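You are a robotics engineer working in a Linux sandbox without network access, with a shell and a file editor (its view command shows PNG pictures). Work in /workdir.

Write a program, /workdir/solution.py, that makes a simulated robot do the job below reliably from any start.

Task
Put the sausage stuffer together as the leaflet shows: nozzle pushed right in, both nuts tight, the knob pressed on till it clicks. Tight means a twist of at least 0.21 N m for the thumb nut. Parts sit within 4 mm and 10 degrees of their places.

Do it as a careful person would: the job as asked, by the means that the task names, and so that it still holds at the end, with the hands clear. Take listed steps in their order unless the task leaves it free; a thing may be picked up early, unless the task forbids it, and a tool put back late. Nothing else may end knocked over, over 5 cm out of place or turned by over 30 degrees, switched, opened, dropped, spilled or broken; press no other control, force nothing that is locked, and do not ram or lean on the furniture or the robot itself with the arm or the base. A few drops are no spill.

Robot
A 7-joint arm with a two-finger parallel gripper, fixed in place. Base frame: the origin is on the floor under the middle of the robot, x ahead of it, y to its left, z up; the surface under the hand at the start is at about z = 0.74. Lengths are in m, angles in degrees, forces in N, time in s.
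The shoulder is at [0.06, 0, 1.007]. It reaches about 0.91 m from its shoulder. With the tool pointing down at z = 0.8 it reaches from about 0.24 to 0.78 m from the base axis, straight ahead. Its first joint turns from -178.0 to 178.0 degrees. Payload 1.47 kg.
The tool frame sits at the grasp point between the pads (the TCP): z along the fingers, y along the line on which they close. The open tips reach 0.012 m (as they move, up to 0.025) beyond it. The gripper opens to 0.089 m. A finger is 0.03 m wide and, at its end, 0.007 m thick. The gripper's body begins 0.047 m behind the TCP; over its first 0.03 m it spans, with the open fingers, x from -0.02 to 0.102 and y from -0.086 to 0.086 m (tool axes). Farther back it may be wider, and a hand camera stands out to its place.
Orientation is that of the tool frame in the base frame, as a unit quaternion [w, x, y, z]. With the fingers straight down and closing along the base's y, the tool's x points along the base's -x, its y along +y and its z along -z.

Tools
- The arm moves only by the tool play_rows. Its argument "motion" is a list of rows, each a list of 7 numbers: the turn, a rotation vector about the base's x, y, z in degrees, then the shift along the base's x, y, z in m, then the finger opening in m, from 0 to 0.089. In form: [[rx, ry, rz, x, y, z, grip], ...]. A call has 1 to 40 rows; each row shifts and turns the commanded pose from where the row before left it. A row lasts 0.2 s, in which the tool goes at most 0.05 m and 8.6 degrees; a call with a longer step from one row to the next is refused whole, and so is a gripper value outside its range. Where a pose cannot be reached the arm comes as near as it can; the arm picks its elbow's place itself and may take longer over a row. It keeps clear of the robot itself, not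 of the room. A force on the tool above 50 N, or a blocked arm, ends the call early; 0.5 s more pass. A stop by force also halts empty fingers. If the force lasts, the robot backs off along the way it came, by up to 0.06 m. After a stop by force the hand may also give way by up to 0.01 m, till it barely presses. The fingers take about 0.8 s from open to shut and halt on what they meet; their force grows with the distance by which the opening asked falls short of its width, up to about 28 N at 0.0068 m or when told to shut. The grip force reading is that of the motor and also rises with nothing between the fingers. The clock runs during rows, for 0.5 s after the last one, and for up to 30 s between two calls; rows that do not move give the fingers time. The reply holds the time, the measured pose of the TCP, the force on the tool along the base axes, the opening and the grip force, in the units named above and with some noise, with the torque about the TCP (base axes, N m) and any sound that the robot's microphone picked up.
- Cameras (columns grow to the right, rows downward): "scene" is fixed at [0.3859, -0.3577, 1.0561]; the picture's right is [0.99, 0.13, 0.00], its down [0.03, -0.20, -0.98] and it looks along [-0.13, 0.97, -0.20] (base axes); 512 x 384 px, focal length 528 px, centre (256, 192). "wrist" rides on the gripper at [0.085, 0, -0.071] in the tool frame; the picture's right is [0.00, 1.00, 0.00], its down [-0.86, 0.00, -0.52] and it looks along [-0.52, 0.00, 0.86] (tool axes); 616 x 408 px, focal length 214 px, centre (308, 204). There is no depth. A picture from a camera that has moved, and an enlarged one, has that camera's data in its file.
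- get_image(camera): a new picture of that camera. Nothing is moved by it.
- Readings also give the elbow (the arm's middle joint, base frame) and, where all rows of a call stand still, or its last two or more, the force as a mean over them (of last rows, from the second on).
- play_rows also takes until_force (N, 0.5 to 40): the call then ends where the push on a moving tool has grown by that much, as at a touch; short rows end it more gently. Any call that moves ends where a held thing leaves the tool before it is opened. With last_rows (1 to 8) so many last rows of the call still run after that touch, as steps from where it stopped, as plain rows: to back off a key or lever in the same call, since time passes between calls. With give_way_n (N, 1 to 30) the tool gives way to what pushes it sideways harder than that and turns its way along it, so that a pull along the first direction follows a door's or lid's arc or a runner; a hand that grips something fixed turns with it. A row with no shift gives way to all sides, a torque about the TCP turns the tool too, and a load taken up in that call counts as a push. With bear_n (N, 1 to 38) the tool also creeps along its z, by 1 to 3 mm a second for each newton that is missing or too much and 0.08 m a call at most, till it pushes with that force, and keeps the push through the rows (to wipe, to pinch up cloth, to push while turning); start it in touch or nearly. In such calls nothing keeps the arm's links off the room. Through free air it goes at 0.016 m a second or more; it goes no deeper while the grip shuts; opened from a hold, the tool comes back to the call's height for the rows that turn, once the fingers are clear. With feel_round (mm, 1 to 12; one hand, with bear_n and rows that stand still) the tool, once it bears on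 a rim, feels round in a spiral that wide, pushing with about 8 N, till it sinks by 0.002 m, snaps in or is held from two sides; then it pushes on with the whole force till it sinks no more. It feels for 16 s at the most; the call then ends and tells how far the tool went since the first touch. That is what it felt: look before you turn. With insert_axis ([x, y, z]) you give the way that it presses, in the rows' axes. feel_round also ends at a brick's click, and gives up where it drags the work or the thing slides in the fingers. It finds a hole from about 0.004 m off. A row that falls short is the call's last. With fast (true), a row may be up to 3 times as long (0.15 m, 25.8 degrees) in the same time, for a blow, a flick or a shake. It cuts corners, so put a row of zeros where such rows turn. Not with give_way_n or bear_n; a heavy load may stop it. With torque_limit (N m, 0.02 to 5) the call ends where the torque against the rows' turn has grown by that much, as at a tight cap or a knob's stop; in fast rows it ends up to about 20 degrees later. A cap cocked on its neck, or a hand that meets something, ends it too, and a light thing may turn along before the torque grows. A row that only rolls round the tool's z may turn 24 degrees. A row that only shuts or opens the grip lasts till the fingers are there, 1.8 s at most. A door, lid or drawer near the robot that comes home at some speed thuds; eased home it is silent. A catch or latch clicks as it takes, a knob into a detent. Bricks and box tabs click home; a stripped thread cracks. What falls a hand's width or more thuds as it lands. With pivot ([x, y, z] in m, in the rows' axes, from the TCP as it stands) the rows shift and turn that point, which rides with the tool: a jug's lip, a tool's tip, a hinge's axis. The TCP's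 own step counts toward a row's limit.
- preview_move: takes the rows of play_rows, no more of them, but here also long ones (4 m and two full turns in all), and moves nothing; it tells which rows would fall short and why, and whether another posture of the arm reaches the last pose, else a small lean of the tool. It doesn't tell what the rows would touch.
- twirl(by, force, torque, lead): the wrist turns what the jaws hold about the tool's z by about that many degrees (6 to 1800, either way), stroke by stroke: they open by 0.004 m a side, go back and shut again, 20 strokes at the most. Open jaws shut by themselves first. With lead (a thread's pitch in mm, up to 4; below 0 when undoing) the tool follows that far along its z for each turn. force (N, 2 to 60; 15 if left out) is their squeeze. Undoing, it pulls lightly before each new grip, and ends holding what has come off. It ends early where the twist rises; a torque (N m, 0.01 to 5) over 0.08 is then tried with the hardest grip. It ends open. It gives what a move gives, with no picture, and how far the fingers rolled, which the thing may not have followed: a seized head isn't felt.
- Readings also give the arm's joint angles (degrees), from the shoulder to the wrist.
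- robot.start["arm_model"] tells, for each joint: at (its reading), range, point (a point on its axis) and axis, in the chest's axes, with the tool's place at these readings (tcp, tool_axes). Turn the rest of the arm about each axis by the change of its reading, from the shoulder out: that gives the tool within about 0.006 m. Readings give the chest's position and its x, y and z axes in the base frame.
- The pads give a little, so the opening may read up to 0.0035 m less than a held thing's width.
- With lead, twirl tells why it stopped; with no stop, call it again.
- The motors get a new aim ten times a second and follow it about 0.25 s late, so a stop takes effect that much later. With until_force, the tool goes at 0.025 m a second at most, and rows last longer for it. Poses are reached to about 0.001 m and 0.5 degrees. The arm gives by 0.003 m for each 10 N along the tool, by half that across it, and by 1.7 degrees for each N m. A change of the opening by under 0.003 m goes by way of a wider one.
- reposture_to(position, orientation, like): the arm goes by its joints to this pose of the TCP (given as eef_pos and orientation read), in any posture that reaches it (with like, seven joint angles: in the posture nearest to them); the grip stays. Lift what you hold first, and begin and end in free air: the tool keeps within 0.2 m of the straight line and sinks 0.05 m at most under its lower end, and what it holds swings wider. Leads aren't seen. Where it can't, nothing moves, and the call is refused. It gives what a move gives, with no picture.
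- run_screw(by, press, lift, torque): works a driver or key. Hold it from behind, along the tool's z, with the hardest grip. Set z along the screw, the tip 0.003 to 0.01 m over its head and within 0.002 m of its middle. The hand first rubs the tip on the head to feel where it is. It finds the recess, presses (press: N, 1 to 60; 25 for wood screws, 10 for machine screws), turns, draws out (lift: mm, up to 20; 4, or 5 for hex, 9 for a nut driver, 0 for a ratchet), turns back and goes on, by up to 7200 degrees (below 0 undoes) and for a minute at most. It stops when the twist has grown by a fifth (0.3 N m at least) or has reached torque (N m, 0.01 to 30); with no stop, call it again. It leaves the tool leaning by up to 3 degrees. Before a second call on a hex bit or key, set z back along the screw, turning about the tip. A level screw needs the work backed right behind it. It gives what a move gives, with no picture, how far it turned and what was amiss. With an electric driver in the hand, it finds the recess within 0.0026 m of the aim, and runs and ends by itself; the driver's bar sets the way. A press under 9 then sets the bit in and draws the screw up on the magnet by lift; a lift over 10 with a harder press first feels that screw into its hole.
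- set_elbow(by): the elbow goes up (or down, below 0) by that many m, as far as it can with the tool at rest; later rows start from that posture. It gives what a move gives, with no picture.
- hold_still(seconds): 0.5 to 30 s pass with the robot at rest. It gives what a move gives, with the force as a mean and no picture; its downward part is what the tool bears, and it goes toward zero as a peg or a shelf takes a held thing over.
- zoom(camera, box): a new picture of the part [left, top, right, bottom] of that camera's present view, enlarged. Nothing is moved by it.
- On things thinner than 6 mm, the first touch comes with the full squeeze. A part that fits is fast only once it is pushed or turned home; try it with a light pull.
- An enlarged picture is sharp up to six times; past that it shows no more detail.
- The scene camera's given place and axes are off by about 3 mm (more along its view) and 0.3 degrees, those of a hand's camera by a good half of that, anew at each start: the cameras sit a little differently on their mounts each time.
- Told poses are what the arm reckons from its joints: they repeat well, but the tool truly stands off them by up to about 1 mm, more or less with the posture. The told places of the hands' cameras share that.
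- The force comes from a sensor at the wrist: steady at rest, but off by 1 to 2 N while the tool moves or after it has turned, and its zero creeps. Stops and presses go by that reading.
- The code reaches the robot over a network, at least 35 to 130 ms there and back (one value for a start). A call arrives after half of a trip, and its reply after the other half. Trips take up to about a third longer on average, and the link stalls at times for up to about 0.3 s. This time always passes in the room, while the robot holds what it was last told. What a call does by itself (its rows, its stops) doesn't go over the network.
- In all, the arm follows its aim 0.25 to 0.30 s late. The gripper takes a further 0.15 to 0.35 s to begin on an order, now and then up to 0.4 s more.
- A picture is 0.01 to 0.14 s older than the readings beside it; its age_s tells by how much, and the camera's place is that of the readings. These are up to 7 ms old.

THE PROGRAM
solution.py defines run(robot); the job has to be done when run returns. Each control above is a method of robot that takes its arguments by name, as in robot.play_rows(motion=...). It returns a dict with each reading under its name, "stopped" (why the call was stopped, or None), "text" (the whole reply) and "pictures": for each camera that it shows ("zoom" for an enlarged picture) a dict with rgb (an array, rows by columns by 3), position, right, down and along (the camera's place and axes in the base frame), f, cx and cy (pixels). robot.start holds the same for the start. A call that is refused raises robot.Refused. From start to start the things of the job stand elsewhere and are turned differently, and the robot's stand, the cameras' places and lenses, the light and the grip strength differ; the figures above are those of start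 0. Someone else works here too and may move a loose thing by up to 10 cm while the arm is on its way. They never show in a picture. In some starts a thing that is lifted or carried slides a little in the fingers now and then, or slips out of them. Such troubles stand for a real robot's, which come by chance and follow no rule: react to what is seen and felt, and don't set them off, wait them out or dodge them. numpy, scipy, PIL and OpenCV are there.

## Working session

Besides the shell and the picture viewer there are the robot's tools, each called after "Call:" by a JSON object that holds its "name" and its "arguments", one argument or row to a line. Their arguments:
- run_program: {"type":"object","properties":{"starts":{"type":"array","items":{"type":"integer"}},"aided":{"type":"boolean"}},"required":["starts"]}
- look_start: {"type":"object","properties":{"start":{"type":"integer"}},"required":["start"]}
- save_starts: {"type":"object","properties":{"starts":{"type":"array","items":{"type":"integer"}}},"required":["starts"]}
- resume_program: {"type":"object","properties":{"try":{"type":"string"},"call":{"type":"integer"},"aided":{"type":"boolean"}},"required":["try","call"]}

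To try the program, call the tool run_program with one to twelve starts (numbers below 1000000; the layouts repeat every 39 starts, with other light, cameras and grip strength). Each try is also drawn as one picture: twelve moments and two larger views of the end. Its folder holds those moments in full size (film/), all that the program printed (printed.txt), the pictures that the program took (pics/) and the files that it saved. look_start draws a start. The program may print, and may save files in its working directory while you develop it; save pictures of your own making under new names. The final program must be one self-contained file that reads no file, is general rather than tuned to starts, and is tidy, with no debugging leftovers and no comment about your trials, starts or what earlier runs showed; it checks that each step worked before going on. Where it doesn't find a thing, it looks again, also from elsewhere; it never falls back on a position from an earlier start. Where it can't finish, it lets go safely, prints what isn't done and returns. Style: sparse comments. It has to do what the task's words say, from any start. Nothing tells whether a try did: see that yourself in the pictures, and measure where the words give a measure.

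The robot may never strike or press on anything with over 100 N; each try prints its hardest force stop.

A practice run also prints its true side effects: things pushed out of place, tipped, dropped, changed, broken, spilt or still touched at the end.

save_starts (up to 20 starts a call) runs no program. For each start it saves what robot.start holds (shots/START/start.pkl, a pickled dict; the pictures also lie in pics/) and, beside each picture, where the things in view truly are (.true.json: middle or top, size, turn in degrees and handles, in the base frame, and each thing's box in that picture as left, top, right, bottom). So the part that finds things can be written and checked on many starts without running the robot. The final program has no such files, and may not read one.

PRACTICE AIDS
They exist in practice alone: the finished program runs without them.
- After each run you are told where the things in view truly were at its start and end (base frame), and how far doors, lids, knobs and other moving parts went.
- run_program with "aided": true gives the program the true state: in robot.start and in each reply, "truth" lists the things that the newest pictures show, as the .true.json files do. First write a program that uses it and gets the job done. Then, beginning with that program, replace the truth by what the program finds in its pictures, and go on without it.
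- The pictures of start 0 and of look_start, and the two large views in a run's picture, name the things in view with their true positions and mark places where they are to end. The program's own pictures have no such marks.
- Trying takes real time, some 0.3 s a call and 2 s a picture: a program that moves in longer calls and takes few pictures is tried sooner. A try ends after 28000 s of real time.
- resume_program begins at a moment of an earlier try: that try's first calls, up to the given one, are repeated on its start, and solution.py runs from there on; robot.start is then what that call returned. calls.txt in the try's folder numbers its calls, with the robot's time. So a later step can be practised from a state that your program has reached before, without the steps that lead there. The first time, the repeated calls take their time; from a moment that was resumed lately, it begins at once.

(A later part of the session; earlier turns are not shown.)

```bash
cd /workdir && cat src/c_arm.py src/d_bench.py
```

```text
# ---------------------------------------------------------------- the arm

SHOULDER = np.array([0.06, 0, 1.007])
UPPER_ARM, FOREARM, WRIST_OFFSET, HAND_LENGTH = 0.2977, 0.3512, 0.076, 0.247
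WIDE_OPEN = 0.088
TOUCH = 6


class Failure(Exception):
    """The job cannot be finished."""


class Upset(Exception):
    """A step went wrong in a way that a new look and a new try may mend."""


class Slip(Upset):
    """The part is not in the fingers."""


class Jam(Upset):
    """The part does not come back out of its seat."""


def tool_pose(position, azimuth, lean=0):
    """Fingers down, camera side toward azimuth, finger tips swung toward that side by lean."""
    azimuth, lean = np.broadcast_arrays(azimuth, lean)
    angles = np.stack([azimuth, -lean, np.full(lean.shape, 180)], -1)
    pose = np.tile(np.eye(4), lean.shape + (1, 1))
    rotations = Rotation.from_euler('ZYX', angles.reshape(-1, 3), degrees=True)
    pose[..., :3, :3] = rotations.as_matrix().reshape(lean.shape + (3, 3))
    pose[..., :3, 3] = position
    return pose


def heading(azimuth):
    return np.stack([np.cos(np.radians(azimuth)), np.sin(np.radians(azimuth)), 0 * azimuth], -1)


def station(pose):
    """A tool pose as seen from the shoulder: radius, bearing, height, camera side, lean."""
    arm = pose[..., :3, 3] - SHOULDER
    azimuth = bearing(pose[..., :3, 1]) + 90
    lean = np.degrees(np.arctan2((pose[..., :3, 2] * heading(azimuth)).sum(-1), -pose[..., 2, 2]))
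    return np.stack([np.hypot(arm[..., 0], arm[..., 1]), bearing(arm), pose[..., 2, 3],
                     wrap(azimuth - bearing(arm)), lean], -1)


def at_station(stations):
    radius, direction, height, side, lean = np.moveaxis(stations, -1, 0)
    position = SHOULDER * [1, 1, 0] + heading(direction) * radius[..., None] + Z * height[..., None]
    return tool_pose(position, direction + side, lean)


def posture(pose):
    """Joint angles with the elbow straight up, and a strain that passes 1 where that posture fails."""
    def about(axis, a, b):
        return np.degrees(np.arctan2((np.cross(a, b) * axis).sum(-1), (a * b).sum(-1)))

    fingers = pose[..., :3, 2]
    flange = pose[..., :3, 3] - HAND_LENGTH * fingers - SHOULDER
    offset = unit(flange * [1, 1, 0])
    for _ in range(6):
        wrist = flange - WRIST_OFFSET * offset
        span, flat = np.linalg.norm(wrist, axis=-1), np.hypot(wrist[..., 0], wrist[..., 1])
        rise = np.degrees(np.arctan2(wrist[..., 2], flat))
        at_wrist, at_shoulder = (np.degrees(np.arccos(np.clip((a * a + span ** 2 - b * b) / (2 * a * span), -1, 1)))
                                 for a, b in ((FOREARM, UPPER_ARM), (UPPER_ARM, FOREARM)))
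        pitch = np.radians(rise - at_wrist - 12.75)[..., None]
        forearm = heading(bearing(wrist)) * np.cos(pitch) + Z * np.sin(pitch)
        hinge = unit(np.cross(forearm, fingers))
        offset = np.cross(fingers, hinge)
    q2 = 90 - rise - at_shoulder - 10.15
    q5 = about(forearm, heading(bearing(wrist) + 90), hinge)
    q6 = angle_between(forearm, fingers)
    q7 = about(fingers, offset, pose[..., :3, 0])
    joints = np.stack([bearing(wrist), q2, 0 * q2, at_wrist + at_shoulder + 22.9, q5, q6, q7], -1)
    camera = pose[..., :3, 3] + pose[..., :3, :3] @ np.array([0.1, 0, -0.07]) - SHOULDER
    limits = [(span - 0.60) / 0.043, (0.19 - span) / 0.05, (0.16 - flat) / 0.05, (24 - q6) / 12, (abs(q5) - 60) / 35,
              (abs(q7) - 150) / 28, (0.16 - np.hypot(camera[..., 0], camera[..., 1])) / 0.06]
    return joints, np.maximum(np.max(limits, 0), 0)


class Arm:
    """Moves the robot and takes its pictures."""

    def __init__(self, robot):
        self.robot, self.reading = robot, robot.start
        self.aim, self.opening = self.pose, WIDE_OPEN
        self.clicked = False
        self.wrist_view, self.scene_view = (
            View(picture, inverse(self.pose) @ camera_pose(picture), self.hand)
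            for picture in (robot.start['pictures']['wrist'], robot.start['pictures']['scene']))

    @property
    def pose(self):
        pose = shift(self.reading['eef_pos'])
        pose[:3, :3] = Rotation.from_quat(np.roll(self.reading['orientation'], -1)).as_matrix()
        return pose

    @property
    def width(self):
        return self.reading['grip_width']

    @property
    def hand(self):
        return hand_at(self.pose, self.width)

    def look(self, points=None, margin=0):
        """A new picture from the hand, enlarged round the points if any are given."""
        whole = self.wrist_view
        if points is None:
            return View(self.robot.get_image(camera='wrist')['pictures']['wrist'], whole.mount, self.hand)
        points = np.reshape(points, (-1, 1, 3)) + margin * np.r_[np.eye(3), -np.eye(3)]
        pixels = whole.project(apply(whole.hand.pose @ inverse(self.pose), points))[0].clip(0, whole.size)
        low, high = pixels.min((0, 1)) - 8, pixels.max((0, 1)) + 8
        half = whole.size / 2 * np.clip(((high - low) / whole.size).max(), 1 / 6, 1)
        middle = ((low + high) / 2).clip(half, whole.size - half)
        box = np.r_[middle - half, middle + half].clip(0, np.tile(whole.size, 2))
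        return View(self.robot.zoom(camera='wrist', box=box.tolist())['pictures']['zoom'], whole.mount, self.hand)

    def call(self, control, **arguments):
        """Runs one of the robot's controls; True if it was cut short."""
        self.reading = getattr(self.robot, control)(**arguments)
        stopped, text = self.reading['stopped'] or '', self.reading['text']
        cut_short = bool(stopped) or 'out of reach' in text
        self.clicked |= bool(re.search('heard:.*(snap|click)', text))
        if cut_short or control != 'play_rows' or 'bear_n' in arguments:
            self.aim = self.pose
        if 'left the tool' in stopped:
            raise Slip('the part slipped out of the fingers')
        if 'passed its limit' in stopped or 'blocked' in stopped:
            raise Upset(stopped)
        return cut_short

    def play(self, steps, **options):
        """Plays steps (turn and shift); True if they were cut short."""
        rows = [[*map(float, step), float(self.opening)] for step in steps]
        return any(self.call('play_rows', motion=rows[i:i + 40], **options) for i in range(0, len(rows), 40))

    def follow(self, poses, stride=0.035, rest=0, **options):
        steps = []
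        for pose in poses:
            spin, slide = difference(self.aim, pose)
            count = int(max(np.linalg.norm(slide) / stride, np.linalg.norm(spin) / 8.3)) + 1
            steps += [np.r_[spin, slide] / count] * count
            self.aim = pose
        return self.play(steps + [np.zeros(6)] * rest, **options)

    def nudge(self, by, stride=0.012):
        self.follow([shift(by) @ self.aim], stride, rest=1)

    def place_exactly(self, pose):
        self.follow([pose], 0.015, rest=1)
        slide = difference(self.pose, pose)[1]
        if 0.8 * MM < np.linalg.norm(slide) < 5 * MM:
            self.play([np.r_[0, 0, 0, 0.7 * slide], np.zeros(6)])

    def feel(self, by, force=TOUCH, stride=0.004):
        """Shifts the tool until it meets something; True if it did."""
        return self.follow([shift(by) @ self.aim], stride, until_force=force)

    def grip(self, opening):
        self.opening = min(opening, WIDE_OPEN)
        self.play([np.zeros(6)])

    def unwind(self, position, side):
        """Rolls the upright tool round to that camera side, the way that the last joint allows."""
        azimuth = bearing(self.aim[:3, 1]) + 90
        by_joint = self.reading['joint angles'][6] + side
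        roll = by_joint + wrap(bearing(position - SHOULDER) + side - azimuth - by_joint)
        self.follow(tool_pose(position, azimuth + roll * np.linspace(0, 1, int(abs(roll) / 8) + 2)), rest=1)

    @property
    def elbow_swing(self):
        return abs(self.reading['joint angles'][2])

    def raise_elbow(self):
        before = 93
        while 30 < self.elbow_swing < before - 3:
            before = self.elbow_swing
            self.call('set_elbow', by=0.3)

    def repose(self, pose):
        """Goes to pose by the joints, ending with the elbow up, if the robot finds a way."""
        quaternion = np.roll(Rotation.from_matrix(pose[:3, :3]).as_quat(), 1)
        with suppress(self.robot.Refused):
            self.call('reposture_to', position=pose[:3, 3].tolist(), orientation=quaternion.tolist(),
                      like=posture(pose)[0].tolist())


# ---------------------------------------------------------------- what is on the bench

HINT, FOUND, LIKELY, CERTAIN = 0.25, 0.42, 0.48, 0.68
TILE = 0.08
LEANINGS = (14, 25, 35, 45, 55, 68, 82, 91, 103, 115, 135, 157)
ON_BENCH = (0, 0, 6, 6 * MM, 6 * MM, 0)
ANY_WAY = (8, 8, 8, 6 * MM, 6 * MM, 6 * MM)


class Part(Thing):
    """A piece of the stuffer.

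    width and held: its size across, and the stretches of its z axis, where the fingers may hold it (mm).
    tilts: the slopes of its z axis on which it can rest, the usual one first.
    bulk: its shape without what stands out to one side.
    steepest: the greatest slope that it may take when it leans on something.
    """

    def __init__(self, name, shape, colour, width=0, held=(), tilts=(0,), bulk=None, oblong=False, steepest=160):
        super().__init__(name, shape)
        self.bulk = bulk or shape
        self.colour, self.width, self.held = colour, width * MM, np.array(held) * MM
        self.tilts, self.oblong = tilts, oblong
        self.leanings = [tilt for tilt in LEANINGS if tilt < steepest and abs(np.subtract(tilts, tilt)).min() > 5]
        self.enough = FOUND if colour == STEEL else 0.55
        self.grain = np.clip(self.radius / 14, 2.5 * MM, 6 * MM)
        self.seat = None
        self.views, self.missed_grips = [], []

    @property
    def tilt(self):
        return angle_between(self.pose[:3, 2], Z)

    @property
    def resting_tilt(self):
        return min(self.tilts, key=lambda tilt: abs(tilt - self.tilt))

    @property
    def level(self):
        return abs(self.pose[2, 2]) > 0.999

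    def rotations(self, tilt):
        if tilt % 180 == 0:
            azimuths = np.arange(0, 180, 7.5) if self.oblong else [0]
        else:
            azimuths = np.arange(0, 360, 10 if self.radius > 0.03 else 20)
        return [turn(Z * azimuth) @ turn(X * tilt) for azimuth in azimuths]


class Bench:
    """The board and the parts, as last seen."""

    def __init__(self):
        self.board, self.cradle = Thing('board', BOARD), Thing('cradle', CRADLE)
        self.frame = Part('frame', FRAME, RED, oblong=True, steepest=0)
        self.barrel = Part('barrel', BARREL, STEEL, 57.6, [(70, 110), (45, 85)], (0, 90), TUBE, steepest=120)
        self.nozzle = Part('nozzle', NOZZLE, WHITE, 19, [(58, 88), (46, 76), (40, 70), (28, 58), (34, 64)], (90, 94))
        self.piston = Part('piston', PISTON, WHITE, 12, [(112, 152), (50, 90)], (0, 97))
        self.crossbar = Part('crossbar', CROSSBAR, RED, 30, [(0, 13)], oblong=True, steepest=100)
        self.nuts = [Part(name, NUT, BLACK, 30, [(7.5, 18)], (0, 90, 47, 180)) for name in ('first nut', 'second nut')]
        self.ring = Part('stop ring', RING, YELLOW, 24, [(0, 18)], (0, 90), steepest=90)
        self.knob = Part('knob', KNOB, WHITE, 42, [(18, 28)], (0, 57, 180, 90))
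        self.parts = [self.frame, self.crossbar, self.barrel, self.piston, self.nozzle, self.knob, self.ring, *self.nuts]
        self.mishap = np.full(3, np.inf)    # where the hand was when something last went wrong

    def others(self, *skipped):
        return [part for part in (*self.parts, self.cradle) if part.pose is not None and part not in skipped]

    def loose(self, *skipped):
        return [part for part in self.parts[1:] if part.pose is not None and not part.seat and part not in skipped]

    def built(self):
        return [part for part in self.parts if part.seat]

    @property
    def bridged(self):
        return self.crossbar.seat is not None and self.crossbar.pose is not None

    def support(self, points, margin=0, base=True):
        """The height of the table, the board, the frame's base or the seated crossbar under each point."""
        height = np.full(points.shape[:-1], TABLE_TOP)
        for slab, size in ((self.board, (0.44, 0.15)), (self.frame, (0.09, 0.05)))[:1 + base]:
            if slab.pose is not None:
                height += 14 * MM * (abs(apply(inverse(slab.pose), points)[..., :2]) < np.add(size, margin)).all(-1)
        if self.bridged:
            local = apply(inverse(self.crossbar.pose), points)
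            above = (abs(local[..., :2]) < np.add((0.08, 0.015), margin)).all(-1) & (local[..., 2] > 0)
            height[above] = self.crossbar.pose[2, 3] + 13 * MM
        return height

    def ground(self, points, margin, aside):
        """Like support, but with the leaflet that leans behind the board, taken to stand aside nearer."""
        x, y, _ = np.moveaxis(apply(inverse(self.board.pose), points), -1, 0)
        leaflet = np.minimum(TABLE_TOP + 1.9 * (y + aside - 0.177), 1.01) * (abs(x) < 0.27 + aside)
        return np.maximum(self.support(points, margin), leaflet)

    def rise(self, bodies, obstacles, aside, under):
        """How far the bodies must go up to stand clear above the ground and the obstacles."""
        points = np.concatenate([body.points for body in bodies])
        need = (self.ground(points, min(aside, under), aside) + under - points[:, 2]).max()
        cloud = np.concatenate([points[:0]] + [thing.points for thing in obstacles])
        cloud = cloud[((cloud > points.min(0) - aside - 0.03) & (cloud < points.max(0) + [aside, aside, 1])).all(1)]
        solids = np.concatenate([body.solids for body in bodies])
        margins = aside * np.hypot(solids[..., :1], solids[..., 1:2]) + under * abs(solids[..., 2:3])
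        enter, leave = crossing(solids, cloud, Z, margins)
        return np.max(-enter[enter < leave], initial=need)

    def find_board(self, views):
        """Finds the board as the rectangle of its size that takes in the most blue."""
        cell, count = 0.01, 240
        x, y = (np.indices((count, count))[::-1] - count // 2) * cell
        spots = np.c_[x.ravel(), y.ravel(), np.full(x.size, BOARD_TOP)]
        blue, seen = np.zeros((2, len(spots)), bool)
        for view in views:
            shown = view.shows(spots, [])
            blue |= shown & (view.read(1, View.BINS + BLUE, spots) > 0.8)
            seen |= shown
        evidence = (1.3 * blue - 0.3 * seen).reshape(x.shape)
        best = 0.08 / cell ** 2, None
        for angle in range(0, 180, 2):
            rotation = cv2.getRotationMatrix2D((count // 2, count // 2), angle, 1)
            merit = cv2.boxFilter(cv2.warpAffine(evidence, rotation, x.shape), -1, (89, 31), normalize=False)
            _, top, _, corner = cv2.minMaxLoc(merit)
            if top > best[0]:
                best = top, turn(Z * angle) @ shift([*(np.array(corner) - count // 2) * cell, BOARD_TOP])
        if best[1] is None:
            return False
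        self.board.pose = best[1] @ turn(Z * 180 * (best[1][:3, 1] @ best[1][:3, 3] < 0))
        fit(self.board, views, self.others(), (0, 0, 3, 0.03, 0.03, 0), (30 * MM, 15 * MM, 6 * MM, 3 * MM))
        return True

    def tiles(self, part, views):
        """The middles of the squares of the bench that show the part's colour, the likeliest first."""
        count = round(TILE / (4 * MM))
        x, y = np.meshgrid((np.arange(13 * count) + 0.5) / count - 6.5, (np.arange(5 * count) + 0.5) / count - 2.5)
        height = 0.07 if part.colour == STEEL else 0.014
        spots = apply(self.board.pose, np.c_[x.ravel() * TILE, y.ravel() * TILE, np.full(x.size, height)])
        total, seen_by = np.zeros(len(spots)), np.full(len(spots), 0.2)
        others = [other for other in self.others(part) if other is not self.cradle and other.colour == part.colour]
        for view in views:
            seen = np.concatenate([view.shows(row, others) for row in np.array_split(spots, len(x))])
            level = view.level(4 * MM, np.linalg.norm(view.eye - self.board.centre))
            colour = view.read(level, View.BINS + part.colour, spots)
            total += seen * (ramp(colour, 0.6, 1) if part.colour == STEEL else colour)
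            seen_by += seen
        share = cv2.blur((total / seen_by).reshape(x.shape), (3, 3))
        size = int(np.sort(np.ptp(part.shape.points, axis=0))[1] / (4 * MM)) + 4
        merit = share - 0.7 * cv2.morphologyEx(share, cv2.MORPH_OPEN, np.ones((size, size)))
        merit = merit.reshape(5, count, 13, count).max((1, 3)).ravel()
        middles = spots.reshape(5, count, 13, count, 3).mean((1, 3)).reshape(-1, 3)
        return [middles[i] for i in np.argsort(-merit) if merit[i] > 0.1]

    def score(self, part, views, pose=None, grain=1.5 * MM):
        scores, share = likeness(part.shape, part.pose if pose is None else pose, views, self.others(part), grain)
        return scores[0], share

    def sharpen(self, part, views, level):
        """Fits a roughly placed part to the pictures; level keeps it standing on what is under it."""
        others = self.others(part)
        slack = ON_BENCH if level else ANY_WAY
        bulk = Thing(part.name, part.bulk, part.pose)
        fit(bulk, views, others, slack, (2 * part.grain, part.grain, *FINE))
        part.pose = bulk.pose
        if part is self.barrel:
            self.find_spout(views, range(0, 360, 4), (0, 180) if abs(part.pose[2, 2]) < 0.5 else (0,))
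            fit(part, views, others, slack, FINE[1:])

    def find_spout(self, views, spins, flips=(0,)):
        """Turns the barrel about its axis, or end for end, to where the pictures show its spout."""
        tube = Thing('tube', TUBE, self.barrel.pose)
        hiders, floor = [tube, *self.others(self.barrel)], tube.points[:, 2].min() - 3 * MM

        def merit(pose):
            if apply(pose, SPOUT.points)[:, 2].min() < floor:
                return -1
            found = [view.evidence(SPOUT, pose, hiders, 0.7 * MM) for view in views]
            total = sum(share * edges[0] * colours[0] ** 2 for edges, colours, share in found)
            return total / max(sum(share for *_, share in found), 0.6)

        self.barrel.pose = max((tube.pose @ turn(Z * spin) @ turn(X * flip, tube.middle)
                                for spin, flip in product(spins, flips)), key=merit)

    def overlaps(self, part):
        skin = thin(part.shape.skin, 200)
        core = apply(part.pose, skin[:, :3] - 4 * MM * skin[:, 3:6])
        in_collar = part is self.barrel and np.linalg.norm((part.pose - self.frame.pose)[:2, 3]) < 0.02
        others = self.others(part, self.cradle, self.frame if in_collar else None)
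        return any((other.gaps(core) < -1.5 * MM).mean() > 0.04 for other in others)

    def on_board(self, part):
        return np.allclose(self.support(part.points, base=part is not self.frame), BOARD_TOP)

    def plausible(self, part):
        """Whether the part, as placed, rests on something and clear of the others."""
        x, y, _ = apply(inverse(self.board.pose), part.centre)
        sunk = (self.support(part.points, -4 * MM, part is not self.frame) - part.points[:, 2]).max()
        return abs(x) < 0.5 and -0.175 < y < 0.21 and abs(sunk) < 8 * MM and not self.overlaps(part)

    def in_the_open(self, part):
        return np.ptp(self.ground(part.points, 0, 8 * MM)) == 0 and \
            all(other.gaps(part.points).min() > 3 * MM for other in self.others(part))

    def balanced(self, part):
        """Whether the points at which the part, as placed, touches something lie round its middle."""
        if abs(part.tilt - part.resting_tilt) < 3:
            return True
        points = thin(part.points, 600)
        heights = points[:, 2] - self.ground(points, 2 * MM, 8 * MM)
        gaps = np.min([heights, *(other.gaps(points) for other in self.others(part))], 0)
        reaches = (points[gaps < 4 * MM] - points.mean(0)) @ heading(np.arange(0, 360, 15)).T
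        return reaches.max(0, initial=-1).min() > -5 * MM

    def judge(self, part, views, pose, level):
        """Sharpens a guess at the part's pose and scores it; unusual ways of lying count for less."""
        part.pose = pose
        self.sharpen(part, views, level)
        needless_tilt = not level and abs(part.pose[2, 2]) > 0.985 and self.in_the_open(part)
        if needless_tilt or not self.plausible(part):
            return 0, None
        score, share = self.score(part, views)
        score = (score + 2 * likeness(part.shape, part.pose, views, self.others(part), 1.5 * MM, most=200, contours=False)[0][0]) / 3
        oddities = not level, abs(part.tilt - part.tilts[0]) > 8, not self.on_board(part), not self.balanced(part)
        return score * ramp(share, 0.15, 0.6) - np.dot(oddities, (0.03 * (part.tilts[0] == 0), 0.02, 0.03, 0.15)), part.pose

    def match(self, part, views, spot, span, tilts):
        """The best score and pose for the part in a square round the spot, resting at one of the tilts."""
        steps = np.linspace(-span / 2, span / 2, int(span / part.grain) + 2)
        grid = np.array([(x, y, 0) for x in steps for y in steps]) @ self.board.pose[:3, :3].T
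        views = [view for view in views if view.shows(spot + thin(grid, 20), []).any()]
        others, guesses = self.others(part), []
        for tilt in tilts:
            for rotation in part.rotations(tilt):
                pose = shift(spot) @ rotation @ shift(-part.bulk.bounds[0])
                edges = apply(pose, part.bulk.edges[:, 0])
                foot = np.r_[edges[edges[:, 2] < edges[:, 2].min() + MM, :2].mean(0), spot[2]]
                heights = self.support(foot + grid, 5 * MM, part is not self.frame)
                height = heights[abs(heights - spot[2]).argmin()]
                pose, shifts = raised(pose, height - edges[:, 2].min()), grid + np.outer(heights - height, Z)
                scores, _ = likeness(part.bulk, pose, views, others, part.grain, shifts, 50)
                peaks = scores == cv2.dilate(scores.reshape(len(steps), -1), np.ones((3, 3))).ravel()
                guesses += [(scores[i], tilt, shift(shifts[i]) @ pose) for i in np.nonzero(peaks & (scores > HINT))[0]]
        guesses.sort(key=lambda guess: -guess[0])
        found = []
        for tilt in tilts:
            rivals = [guess for guess in guesses if guess[1] == tilt]
            for rough, _, pose in rivals[:3]:
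                if rough > 0.7 * (rivals if tilt in part.tilts else guesses)[0][0]:
                    found.append(self.judge(part, views, pose, tilt % 180 == 0))
        found.sort(key=lambda entry: -entry[0])
        found += [self.judge(part, views, pose, False) for score, pose in found[:3] if score > 0]
        part.pose = None
        return max([(0, None), *found], key=lambda entry: entry[0])

    def search(self, part, views):
        """Scores and poses at which the pictures may show the part, the likeliest first."""
        part.pose = None
        near, far, found = [], [], []
        ledges = apply(self.crossbar.pose, np.array([(-40, 0, 25), (40, 0, 25)]) * MM) if self.bridged else []
        for spot in (*self.tiles(part, views), *ledges):
            (near if np.linalg.norm((spot - self.mishap)[:2]) < 0.17 else far).append(spot)
        for spots, tilts, least in ((near, part.tilts, part.enough), (near, part.leanings, part.enough),
                                    (far, part.tilts[:1], part.enough), (far, part.tilts[1:], HINT)):
            for spot in spots:
                found.append(self.match(part, views, spot, TILE, tilts))
                if found[-1][0] > CERTAIN:
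                    yield found.pop()
            found.sort(key=lambda entry: entry[0])
            while found and found[-1][0] > least:
                yield found.pop()
```

```bash
cd /workdir && cat src/e_plan.py src/z_dev.py; cat tmp/t2.py; cat t_ver.py
```

```text
# ---------------------------------------------------------------- planning

CRUISE, CLEAR = 0.975, 1.06
LEANS = (0, 10, -10, 20, -20, 30, -30, 45, -45, 60, -60)
ANY_TURN = tuple(range(0, 360, 15))


class Seat(NamedTuple):
    """Where a part goes: its pose on a base, how deep it slides in along its z, and equally good turns about a pivot.

    makeshift: the part only has to be got there somehow, the way up that it is.
    """
    base: Thing
    offset: np.ndarray
    depth: float = 0
    turns: tuple = ANY_TURN
    pivot: np.ndarray = np.zeros(3)
    makeshift: bool = False

    @property
    def pose(self):
        return self.base.pose @ self.offset

    @property
    def way(self):
        return self.pose[:3, 2] if self.depth else Z

    def turned(self, spin):
        return self._replace(offset=turn(Z * spin, apply(self.offset, self.pivot)) @ self.offset, turns=(0,))


class Grip(NamedTuple):
    """A way to take a part, with the tool's lean where it is set down and how far it will drop there."""
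    pick: np.ndarray
    width: float
    lean: float
    drop: float
    cost: float


class Plan(NamedTuple):
    pick: np.ndarray
    width: float
    opening: float
    seat: Seat


def facing(pose):
    """The bearing of a standing part's x axis or of a lying part's z axis."""
    return np.where(abs(pose[..., 2, 2]) > 0.95, bearing(pose[..., :3, 0]), bearing(pose[..., :3, 2]))


class Planner:
    """Chooses grips and routes that keep the hand and its load clear of everything on the bench."""

    def __init__(self, bench):
        self.bench = bench

    def path(self, stops, bodies, obstacles, margin, floor):
        """Tool poses by way of these stations, no higher than need be. bodies: what moves, in the tool frame."""
        stations = []
        for first, last in zip(stops, stops[1:]):
            sweep, length = last - first, np.linalg.norm((at_station(last) - at_station(first))[:2, 3])
            stations += [*np.linspace(first, last, int(max(length / 0.02, abs(sweep[1] + sweep[3]) / 8, abs(sweep[4]) / 6)) + 2)]
        stations = np.array(stations)
        needs = [self.bench.rise([Thing(body.name, body.shape, pose @ body.pose) for body in bodies], obstacles, margin, margin)
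                 for pose in at_station(stations)]
        heights = np.maximum(stations[:, 2] + needs, max(min(stops[0][2], stops[-1][2]), floor))
        apart = abs(np.arange(len(heights))[:, None] - np.arange(len(heights)))
        heights = (heights - 0.025 * np.maximum(apart - 1, 0)).max(1)
        stations[:, 2] = np.minimum(np.maximum.accumulate(heights), np.maximum.accumulate(heights[::-1])[::-1])
        return at_station(stations)

    def detours(self, start, goal):
        """Lists of stations by which to go along the board instead of straight."""
        board, ends = self.bench.board.pose, np.array([station(start), station(goal)])
        for lane in np.arange(-0.12, 0.13, 0.03):
            corners = apply(board, apply(inverse(board), np.array([start, goal])[:, :3, 3]) * X + Y * lane)
            first, last = (np.c_[np.tile(corner[:2], (2, 1)), ends[:, 2:]] for corner in station(tool_pose(corners, [0, 0])))
            yield from ([corner] for corner in (*first, *last))
            yield from ([first[i], last[j]] for i, j in ((0, 0), (0, 1), (1, 1)))

    def hazard(self, poses, load):
        """How long the load is carried how high; that counts most near the table's front edge."""
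        rows = np.maximum(np.linalg.norm(np.diff(poses[:, :3, 3], axis=0), axis=1) / 0.025,
                          turn_between(poses[1:], poses[:-1]) / 8)
        points = np.array([apply(inverse(self.bench.board.pose) @ pose, load.points) for pose in poses])
        harm = (points[..., 2].min(1) + 0.005) * np.interp(points[..., 1].mean(1), (-0.15, 0.05, 0.11, 0.15), (5, 1, 1, 2))
        return rows @ (harm[1:] + harm[:-1])

    def route(self, start, goal, opening, load=None, hold=None, lowest=0, thorough=False):
        """Tool poses from start to goal; None if the arm cannot do it. thorough: seek the lowest way for the load."""
        first, last = station(start), station(goal)
        if np.linalg.norm(difference(start, goal)[1][:2]) < 0.012 and turn_between(start, goal) < 8:
            return [goal]
        bodies = [hand_at(np.eye(4), opening)] + ([Thing('load', load.shape, hold)] if load else [])
        ways = [[], *(self.detours(start, goal) if thorough else [])]
        most_strain = max(1, posture(start)[1] + 0.05)
        for margin, floor in ((0.028, lowest), (0.02, 0), (0.013, 0), (0.007, 0))[bool(load):]:
            paths = (self.path([first, *way, last], bodies, self.bench.others(load), margin, floor) for way in ways)
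            paths = [np.array([start, *poses, goal]) for poses in paths if posture(poses)[1].max() < most_strain]
            if paths:
                return [*min(paths, key=lambda poses: thorough and self.hazard(poses, bodies[-1]))[1:]]
        return None

    def home(self, pose, hang=0):
        """An easy upright pose high over the given one, with room under it for a load that hangs that far."""
        return self.lookout(pose[:3, 3], CLEAR + hang, np.clip(station(pose)[3], -100, 100))

    def hover(self, part, pick, opening):
        """The pose over the pick with the finger tips just above the part."""
        return raised(pick, part.points[:, 2].max() + 0.02 - hand_at(pick, opening).points[:, 2].min())

    def grips(self, part, tilt):
        """The proper grips on the part that let it be set down at the tilt."""
        axis, upright = part.pose[:3, 2], abs(part.pose[2, 2]) > 0.95
        azimuths = bearing(part.pose[:3, 0 if part.oblong else 2]) + np.array([0, 180])
        if part.oblong and abs(part.pose[2, 1]) > 0.3:
            return
        if not part.oblong and abs(axis[2]) > 0.99:
            azimuths = ANY_TURN
        alongs = (0,) if upright or part is self.bench.nozzle else np.array([0, 5, -5, 10, -10]) * MM
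        corners = hand_shape(round(part.width / MM)).edges[:, 0]
        reach = finger_reach(part.width)
        for held, azimuth in product(part.held[:1] if upright else part.held, azimuths):
            line = apply(part.pose, np.outer(np.linspace(*held, 12), Z))
            slope = np.degrees(np.arctan2(axis @ heading(azimuth), axis[2]))
            for swung, lean in product({round(wrap(slope - tilt), 3), round(wrap(slope + tilt), 3)}, LEANS):
                righting = abs(swung) > 15
                if abs(lean + swung) > 64 or abs(lean) > 45 and not righting:
                    continue
                new_up = Z @ turn(heading(azimuth - 90) * swung)[:3, :3]
                for along, drop in product(alongs, (0, 5 * MM)[:1 + righting]):
                    pose = tool_pose(line.mean(0) + axis * along, azimuth, lean) @ shift(Z * (0.02 - reach))
                    if righting:
                        low = (part.points @ new_up).min() - (apply(pose, corners) @ new_up).min()
                        pose = shift(new_up * max(low + 2 * MM - drop, 0)) @ pose
                    points = apply(pose, corners)
                    pose = raised(pose, max((self.bench.ground(points, 2 * MM, 2 * MM) + 2.5 * MM - points[:, 2]).max(), 0))
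                    x, _, z = apply(inverse(pose), line).T
                    covered = ((abs(x) < 0.014) & (z < reach - 1.5 * MM)).mean() * np.ptp(held)
                    off_balance = abs(held.mean() - part.held[-1].mean())
                    if covered > 4.5 * MM:
                        yield Grip(pose, part.width, lean + swung, drop,
                                   2 * ramp(covered, 10 * MM, 4 * MM) + 20 * (abs(along) + off_balance) + 100 * drop)

    def pinches(self, part):
        """Grips on any two opposite spots of the part that the fingers can get at."""
        points, found = thin(part.points, 900), []
        frames = tool_pose(points.mean(0), facing(part.pose) + np.array(ANY_TURN)[:, None], LEANS[:9]).reshape(-1, 4, 4)
        for frame in frames[posture(frames)[1] < 1]:
            (x, y, z), lean = apply(inverse(frame), points).T, station(frame)[4]
            for middle, tip in product(np.arange(x.min(), x.max(), 0.004), np.arange(z.min() + 0.004, z.max(), 0.003)[:14]):
                cover = np.minimum(0.015 - abs(x - middle), tip - z)
                low, high = y[cover > -MM].min(initial=1), y[cover > -MM].max(initial=-1)
                left, right = (np.nonzero((cover > 3 * MM) & (abs(y - side) < 0.7 * MM))[0] for side in (low, high))
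                if 0.01 < high - low < 0.07 and len(left) and len(right):
                    skew = np.hypot(x[left, None] - x[right], z[left, None] - z[right]).min() / (high - low)
                    pose = frame @ shift([middle, (low + high) / 2, tip - finger_reach(high - low)])
                    cost = (8 * skew + 30 * np.hypot(x[left].mean(), (low + high) / 2)
                            + 3 * ramp(min(cover[left].max(), cover[right].max()), 9 * MM, 3 * MM))
                    found += [Grip(pose, high - low, lean, 0, cost)] * int(skew < 0.4)
        obstacles = self.bench.others(part)
        return islice((grip for grip in sorted(found, key=lambda grip: grip.cost + 0.03 * abs(grip.lean))
                       if self.bench.rise([hand_at(grip.pick, grip.width + 0.01)], [], 2 * MM, 1.5 * MM) <= 0
                       and self.room([grip.pick], grip.width, obstacles, part)[1]), 200)

    def room(self, tools, width, obstacles, load=None):
        """The cost of how near the open hand comes to the obstacles, and the opening to use."""
        for cost, spare, margin in ((0, 20, 12), (0.5, 16, 7), (1.5, 10, 3)):
            opening = min(width + spare * MM, WIDE_OPEN)
            if all(self.bench.rise([hand_at(tool, opening)], obstacles, margin * MM, 0.5 * MM) <= 0 for tool in tools) \
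                    and (load is None or self.bench.rise([hand_at(tools[0], opening)], [load], MM, 0.5 * MM) <= 0):
                return cost, opening
        return np.inf, None

    def plan(self, part, seats, tool):
        """The best way to bring the part to one of the seats, or None. tool: where the hand is now."""
        grips = seats and list(self.pinches(part) if seats[0].makeshift else
                               self.grips(part, angle_between(seats[0].pose[:3, 2], Z)))
        if not grips:
            return None
        picks, widths, leans, drops, costs = (np.array(column) for column in zip(*grips))
        holds = inverse(picks) @ part.pose
        hovers = np.array([self.hover(part, grip.pick, grip.width) for grip in grips])
        strain = np.maximum(posture(picks)[1], posture(hovers)[1])
        costs = costs + np.where(strain < 1, 2 * strain ** 2, np.inf) + 0.03 * (abs(station(picks)[:, 4]) + abs(leans))
        costs += 0.001 * (abs(station(picks)[:, 3] - station(tool)[3]) + 1.5 * abs(station(picks)[:, 3]))
        costs -= 0.7 * (turn_between(hovers, tool) < 6) * (np.linalg.norm((hovers - tool)[:, :3, 3], axis=1) < 0.01)
        costs += sum(3 * (turn_between(picks, missed) < 35) for missed in part.missed_grips)
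        if part is self.bench.barrel:
            costs += 2 * ramp(angle_between(picks[:, :3, 0] * [1, 1, 0], -part.pose[:3, 1]), 90, 150)

        spots = [seat.turned(spin) for seat in seats for spin in seat.turns]
        targets = np.array([spot.pose for spot in spots])
        azimuths = facing(targets) - facing(tool_pose(np.zeros(3), 0, leans) @ holds)[:, None]
        places = tool_pose(np.zeros(3), azimuths, leans[:, None])
        places[..., :3, 3] = targets[:, :3, 3] - (places @ holds[:, None])[..., :3, 3]
        places[..., 2, 3] += drops[:, None]
        entries = places.copy()
        entries[..., :3, 3] += seats[0].way * (seats[0].depth + 0.015)
        strain = np.maximum(posture(places)[1], posture(entries)[1])
        costs = costs[:, None] + np.where(strain < 1, 2 * strain ** 2, np.inf)
        costs += 0.001 * (abs(station(places)[..., 3] - station(picks)[:, 3:4]) + abs(station(places)[..., 3]))
        costs += np.linalg.norm(targets[:, :3, 3] - part.centre, axis=1)

        obstacles = self.bench.others(part)
        loose = self.bench.loose(part) if seats[0].depth else obstacles
        at_pick, best, best_cost, tests, routes = {}, None, np.inf, 0, 0
        for i, j in zip(*np.unravel_index(np.argsort(costs, axis=None), costs.shape)):
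            if costs[i, j] >= best_cost or tests > 500 or routes > 25:
                break
            if i not in at_pick:
                at_pick[i] = self.room([picks[i]], widths[i], obstacles, part)
                if at_pick[i][1] and not self.route(self.home(hovers[i]), hovers[i], at_pick[i][1]):
                    at_pick[i] = np.inf, None
            cost, opening = costs[i, j] + at_pick[i][0], at_pick[i][1]
            if cost >= best_cost:
                continue
            tests += 1
            cost += self.room([places[i, j], entries[i, j]], widths[i], obstacles)[0]
            loads = [Thing('load', part.shape, pose @ holds[i]) for pose in (places[i, j], entries[i, j])]
            if cost >= best_cost or self.bench.rise(loads, loose, 8 * MM, -2 * MM) > 0:
                continue
            routes += 1
            if self.route(picks[i], entries[i, j], widths[i], part, holds[i]):
                seat = spots[j]._replace(offset=inverse(spots[j].base.pose) @ raised(loads[0].pose, -drops[i]))
                best, best_cost = Plan(picks[i], widths[i], opening, seat), cost
        return best

    def feasible(self, part, seats, tool, cleared):
        """Whether there would be a plan with the cleared parts out of the way."""
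        poses = [other.pose for other in cleared]
        for other in cleared:
            other.pose = None
        plan = self.plan(part, seats, tool)
        for other, pose in zip(cleared, poses):
            other.pose = pose
        return plan is not None

    def corridor(self):
        """Points along the way by which the nozzle comes in."""
        return apply(self.bench.frame.pose, np.outer(np.linspace(0.05, 0.165, 12), -Y))

    def parking(self, part, tilt=None, avoid=()):
        """Free seats on the board for the part at the given tilt, or else just as it lies."""
        board, middle = self.bench.board, part.bulk.bounds[0]
        rotation = part.pose if tilt is None else turn(X * tilt) @ turn(Z * 90 * (tilt > 0))
        rotation = shift(-apply(rotation, middle)) @ rotation
        outline = apply(rotation, part.shape.points)
        extent = np.hypot(outline[:, 0], outline[:, 1]).max()
        taken = np.concatenate([self.corridor(), *(thing.points[::3] for thing in (*self.bench.others(part), *avoid))])
        choices = []
        for x in np.arange(-0.39, 0.4, 0.03):
            for y in np.arange(-0.09, 0.1, 0.03):
                spot = apply(board.pose, np.array([x, y, 0]))
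                gap = np.linalg.norm((taken - spot)[:, :2], axis=1).min() - min(extent, 0.06)
                radius = np.linalg.norm((spot - SHOULDER)[:2])
                if gap > 0.02 and abs(y) + extent < 0.15 and abs(x) + extent < 0.43:
                    cost = np.linalg.norm(spot - part.centre) + 8 * max(0.07 - gap, 0) + 3 * max(abs(radius - 0.45) - 0.09, 0)
                    choices.append((cost, x, y))
        return [Seat(board, shift([x, y, -outline[:, 2].min()]) @ rotation, pivot=middle, makeshift=tilt is None)
                for _, x, y in sorted(choices)[:12:2]]

    def stages(self, part, seats, tool):
        """Seats on the board from which the part, left the way up that it is, can be brought to the seats."""
        now, found = part.pose, []
        for seat, spin in product(self.parking(part, part.resting_tilt)[:3], range(0, 360, 30)):
            part.pose = seat.turned(spin).pose
            if len(found) < 8 and self.feasible(part, seats, tool, self.bench.loose(part)):
                found.append(seat.turned(spin))
        part.pose = now
        return found

    def within_grasp(self, part, obstacles):
        return any(posture(pose)[1] < 1 and self.room([pose], part.width, obstacles)[0] < 1
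                   for pose, *_ in self.grips(part, part.resting_tilt))

    def slides(self, part):
        """Shifts by which the part can slide, those that end most in the open first."""
        bench, points, choices = self.bench, thin(part.points, 300), []
        obstacles = bench.others(part)
        cloud = np.concatenate([thing.points for thing in obstacles])
        for way in heading(np.array(ANY_TURN) + facing(part.pose)):
            rolling = (not part.level) * np.linalg.norm(np.cross(way, part.pose[:3, 2]))
            for by in np.outer(np.arange(0.01, 0.16, 0.01), way):
                if min(thing.gaps(points + by).min() for thing in (bench.board, *obstacles)) < -3 * MM:
                    break
                room = min(np.linalg.norm((cloud - part.centre - by)[:, :2], axis=1).min(), 0.08)
                edge = max(abs(apply(inverse(bench.board.pose), part.centre + by)[1]) - 0.09, 0)
                if by @ way > 0.025:
                    choices.append((by @ way * (1 + 2 * rolling) - 3 * room + 4 * edge, *by))
        return np.array(sorted(choices)).reshape(-1, 4)[::2, 1:]

    def drag(self, part):
        """A pose for the shut fingers on top of the part and a shift that draws it into the open; or None."""
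        if np.ptp(part.points[:, 2]) > 0.07:
            return None
        obstacles, corners = self.bench.others(part), hand_shape(0).edges[:, 0]
        length = part.pose[:3, :3] @ (np.ptp(part.shape.points, axis=0) * (X if part.oblong else Z))

        def free(pose):
            return posture(pose)[1] < 1 and self.bench.rise([hand_at(pose, 0)], obstacles, 3 * MM, 2 * MM) <= 0

        starts = []
        for lean, along, azimuth in product(LEANS[:9], (0, 0.3, -0.3), ANY_TURN[::2]):
            pose = tool_pose(np.zeros(3), azimuth + facing(part.pose), lean)
            points = apply(pose, corners)
            pose = shift(part.centre + along * length - points[points[:, 2] < points[:, 2].min() + MM].mean(0)) @ pose
            pose = raised(pose, self.bench.rise([hand_at(pose, 0)], [part], 0, 0))
            starts += [pose] * int(free(pose))
        for by, start in product(self.slides(part), starts):
            hover = self.hover(part, start, 0)
            if all(free(shift(by * share) @ start) for share in np.linspace(1, 0.1, 8)) and self.route(self.home(hover), hover, 0):
                return start, by
        return None

    def lookout(self, point, height, side, lean=0):
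        """A pose over the point, or as near to that as the arm comes with ease."""
        radius, direction = station(tool_pose(point, 0))[:2]
        height = max([height] + [thing.points[:, 2].max() + 0.045 for thing in self.bench.others()])
        detours = sorted(np.arange(-0.4, 0.3, 0.02), key=abs)
        poses = at_station(np.array([(radius + detour, direction, height, side, lean) for detour in detours]))
        return poses[np.argmax(posture(poses)[1] < 0.6)]


# ======== development hooks (not part of the final program)
import pickle as _pk, time as _tm, sys as _sys
from PIL import Image as _Im
_LOG = open('log.txt', 'w', buffering=1)
def log(*a): print(*a, file=_LOG)
_N = [0]; _T0 = _tm.time(); _TRUTH = {}
def _note_truth(r):
    for t in r.get('truth') or []: pass
    if r.get('truth'): _TRUTH['now'] = r['truth']
class _Robot:
    def __init__(s, r):
        s.r = r; s.Refused = r.Refused; s.start = r.start; s.last = r.start; s.n = 0
        _note_truth(r.start)
    def __getattr__(s, name):
        def f(**k):
            r = getattr(s.r, name)(**k); s.n += 1; _note_truth(r)
            fr = _sys._getframe(1); names = []
            while fr and len(names) < 12:
                names.append(fr.f_code.co_name); fr = fr.f_back
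            who = '<'.join([n for n in names if n not in ('call', 'play', '<genexpr>', 'follow', '<listcomp>', 'run', '_run', '<module>', '_run_code', '_run_module_as_main')][:3])
            if name in ('get_image', 'zoom'):
                p = list(r['pictures'].values())[-1] if name == 'get_image' else r['pictures']['zoom']
                _pk.dump(dict(pic=p, pos=s.last['eef_pos'], quat=s.last['orientation'], grip=s.last['grip_width'], truth=r.get('truth'), camera=k['camera'], who=who, mount=_JOB[0].arm.wrist_view.mount.copy()), open(f'v{s.n:03d}.pkl', 'wb'))
                log(f'  #{s.n} pic {k["camera"]} f={p["f"]:.0f} {who}')
            elif 'eef_pos' in r:
                s.last = r
                extra = [l for l in r['text'].split('\n') if l.split(':')[0] not in ('time_s', 'eef_pos', 'orientation', 'contact_force', 'moment', 'grip_width', 'grip_force', 'joint angles', 'elbow', 'chest position', 'chest axes', "joints allow a turn about the tool's z of", 'mean force', 'stops so far') and l != r['stopped'] and l]
                log(f'  #{s.n} {who} t={r["time_s"]:.0f}/{_tm.time()-_T0:.0f} p={r["eef_pos"]} F={r["contact_force"]} g={r["grip_width"]} q={[round(x) for x in r["joint angles"]]}', (r['stopped'] or '')[:70], *extra)
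            return r
        return f
_JOB = []
_init = Job.__init__
def _init2(self, robot): _JOB.append(self); _init(self, robot)
Job.__init__ = _init2
_run = run
def run(robot):
    _run(_Robot(robot))
def report(part, tag):
    if part.pose is None: return log(f'   @ {part.name} {tag} none')
    tr = [t for t in _TRUTH.get('now', []) if t['name'].split()[-1] == part.name.split()[-1]]
    msg = f'   @ {part.name} {tag} c={np.round(part.centre * 1000, 1)} tilt={part.tilt:.1f} yaw={bearing(part.pose[:3, 0]):.1f}'
    if tr:
        t = min(tr, key=lambda t: np.linalg.norm(t['centre'] - part.centre))
        msg += f" ERR={np.round((part.centre - t['centre']) * 1000, 1)} true tilt={t['tilt']} yaw={t['yaw']}"
    log(msg)
from vt import *
import re
for D in sorted(glob.glob('runs/030_*')):
    L=open(D+'/log.txt').read().split('\n'); out=[]
    for i,l in enumerate(L):
        if 'verify nozzle' in l:
            n=[re.search(r'#(\d+) pic',k) for k in L[i-8:i]]; n=[m[1] for m in n if m][-1]
            tr={t['name'].split()[-1]:t for t in pickle.load(open(f'{D}/v{int(n):03d}.pkl','rb'))['truth']}
            b,z=tr.get('barrel'),tr['nozzle']; s=np.array(re.findall(r'\[(.*?)\]',l)[1].split(),float)
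            way=heading(np.array(b['yaw']-90.)) if b else X
            out.append('true %.1f tilt %d est %.1f'%((np.array(z['centre'])-b['centre'])@way*1000+11.35-77.35 if b else 99,z['tilt'],s@way))
    print(D,out)
from vt import *
def scene(views):
    b=Bench(); tr={}
    for v in views:
        for t in v.truth or []: tr[t['name']]=t
    return b,tr
ims=[]
for run,ns,what in (('019_start21',(104,106),'nozzle'),('019_start13',(90,92),'piston')):
    vs=[loadview(f'runs/{run}/v{n:03d}.pkl') for n in ns]
    b,tr=scene(vs)
    b.frame.pose=from_truth(tr['stuffer frame']).pose; b.frame.pose[2,3]=BOARD_TOP
    fit(b.frame,vs,[],ON_BENCH)
    b.barrel.pose=b.frame.pose@shift(Z*.014)@turn(Z*(tr['stuffer barrel']['yaw']-tr['stuffer frame']['yaw']))
    b.nozzle.pose=b.barrel.pose@OUTLET@shift(Z*.0335)
    if what=='piston': b.piston.pose=b.barrel.pose@shift(Z*.004)
    for v in vs: ims.append(draw(v,b.others(),1.3)); 
mont(ims,'tmp/ver.png',2)
```

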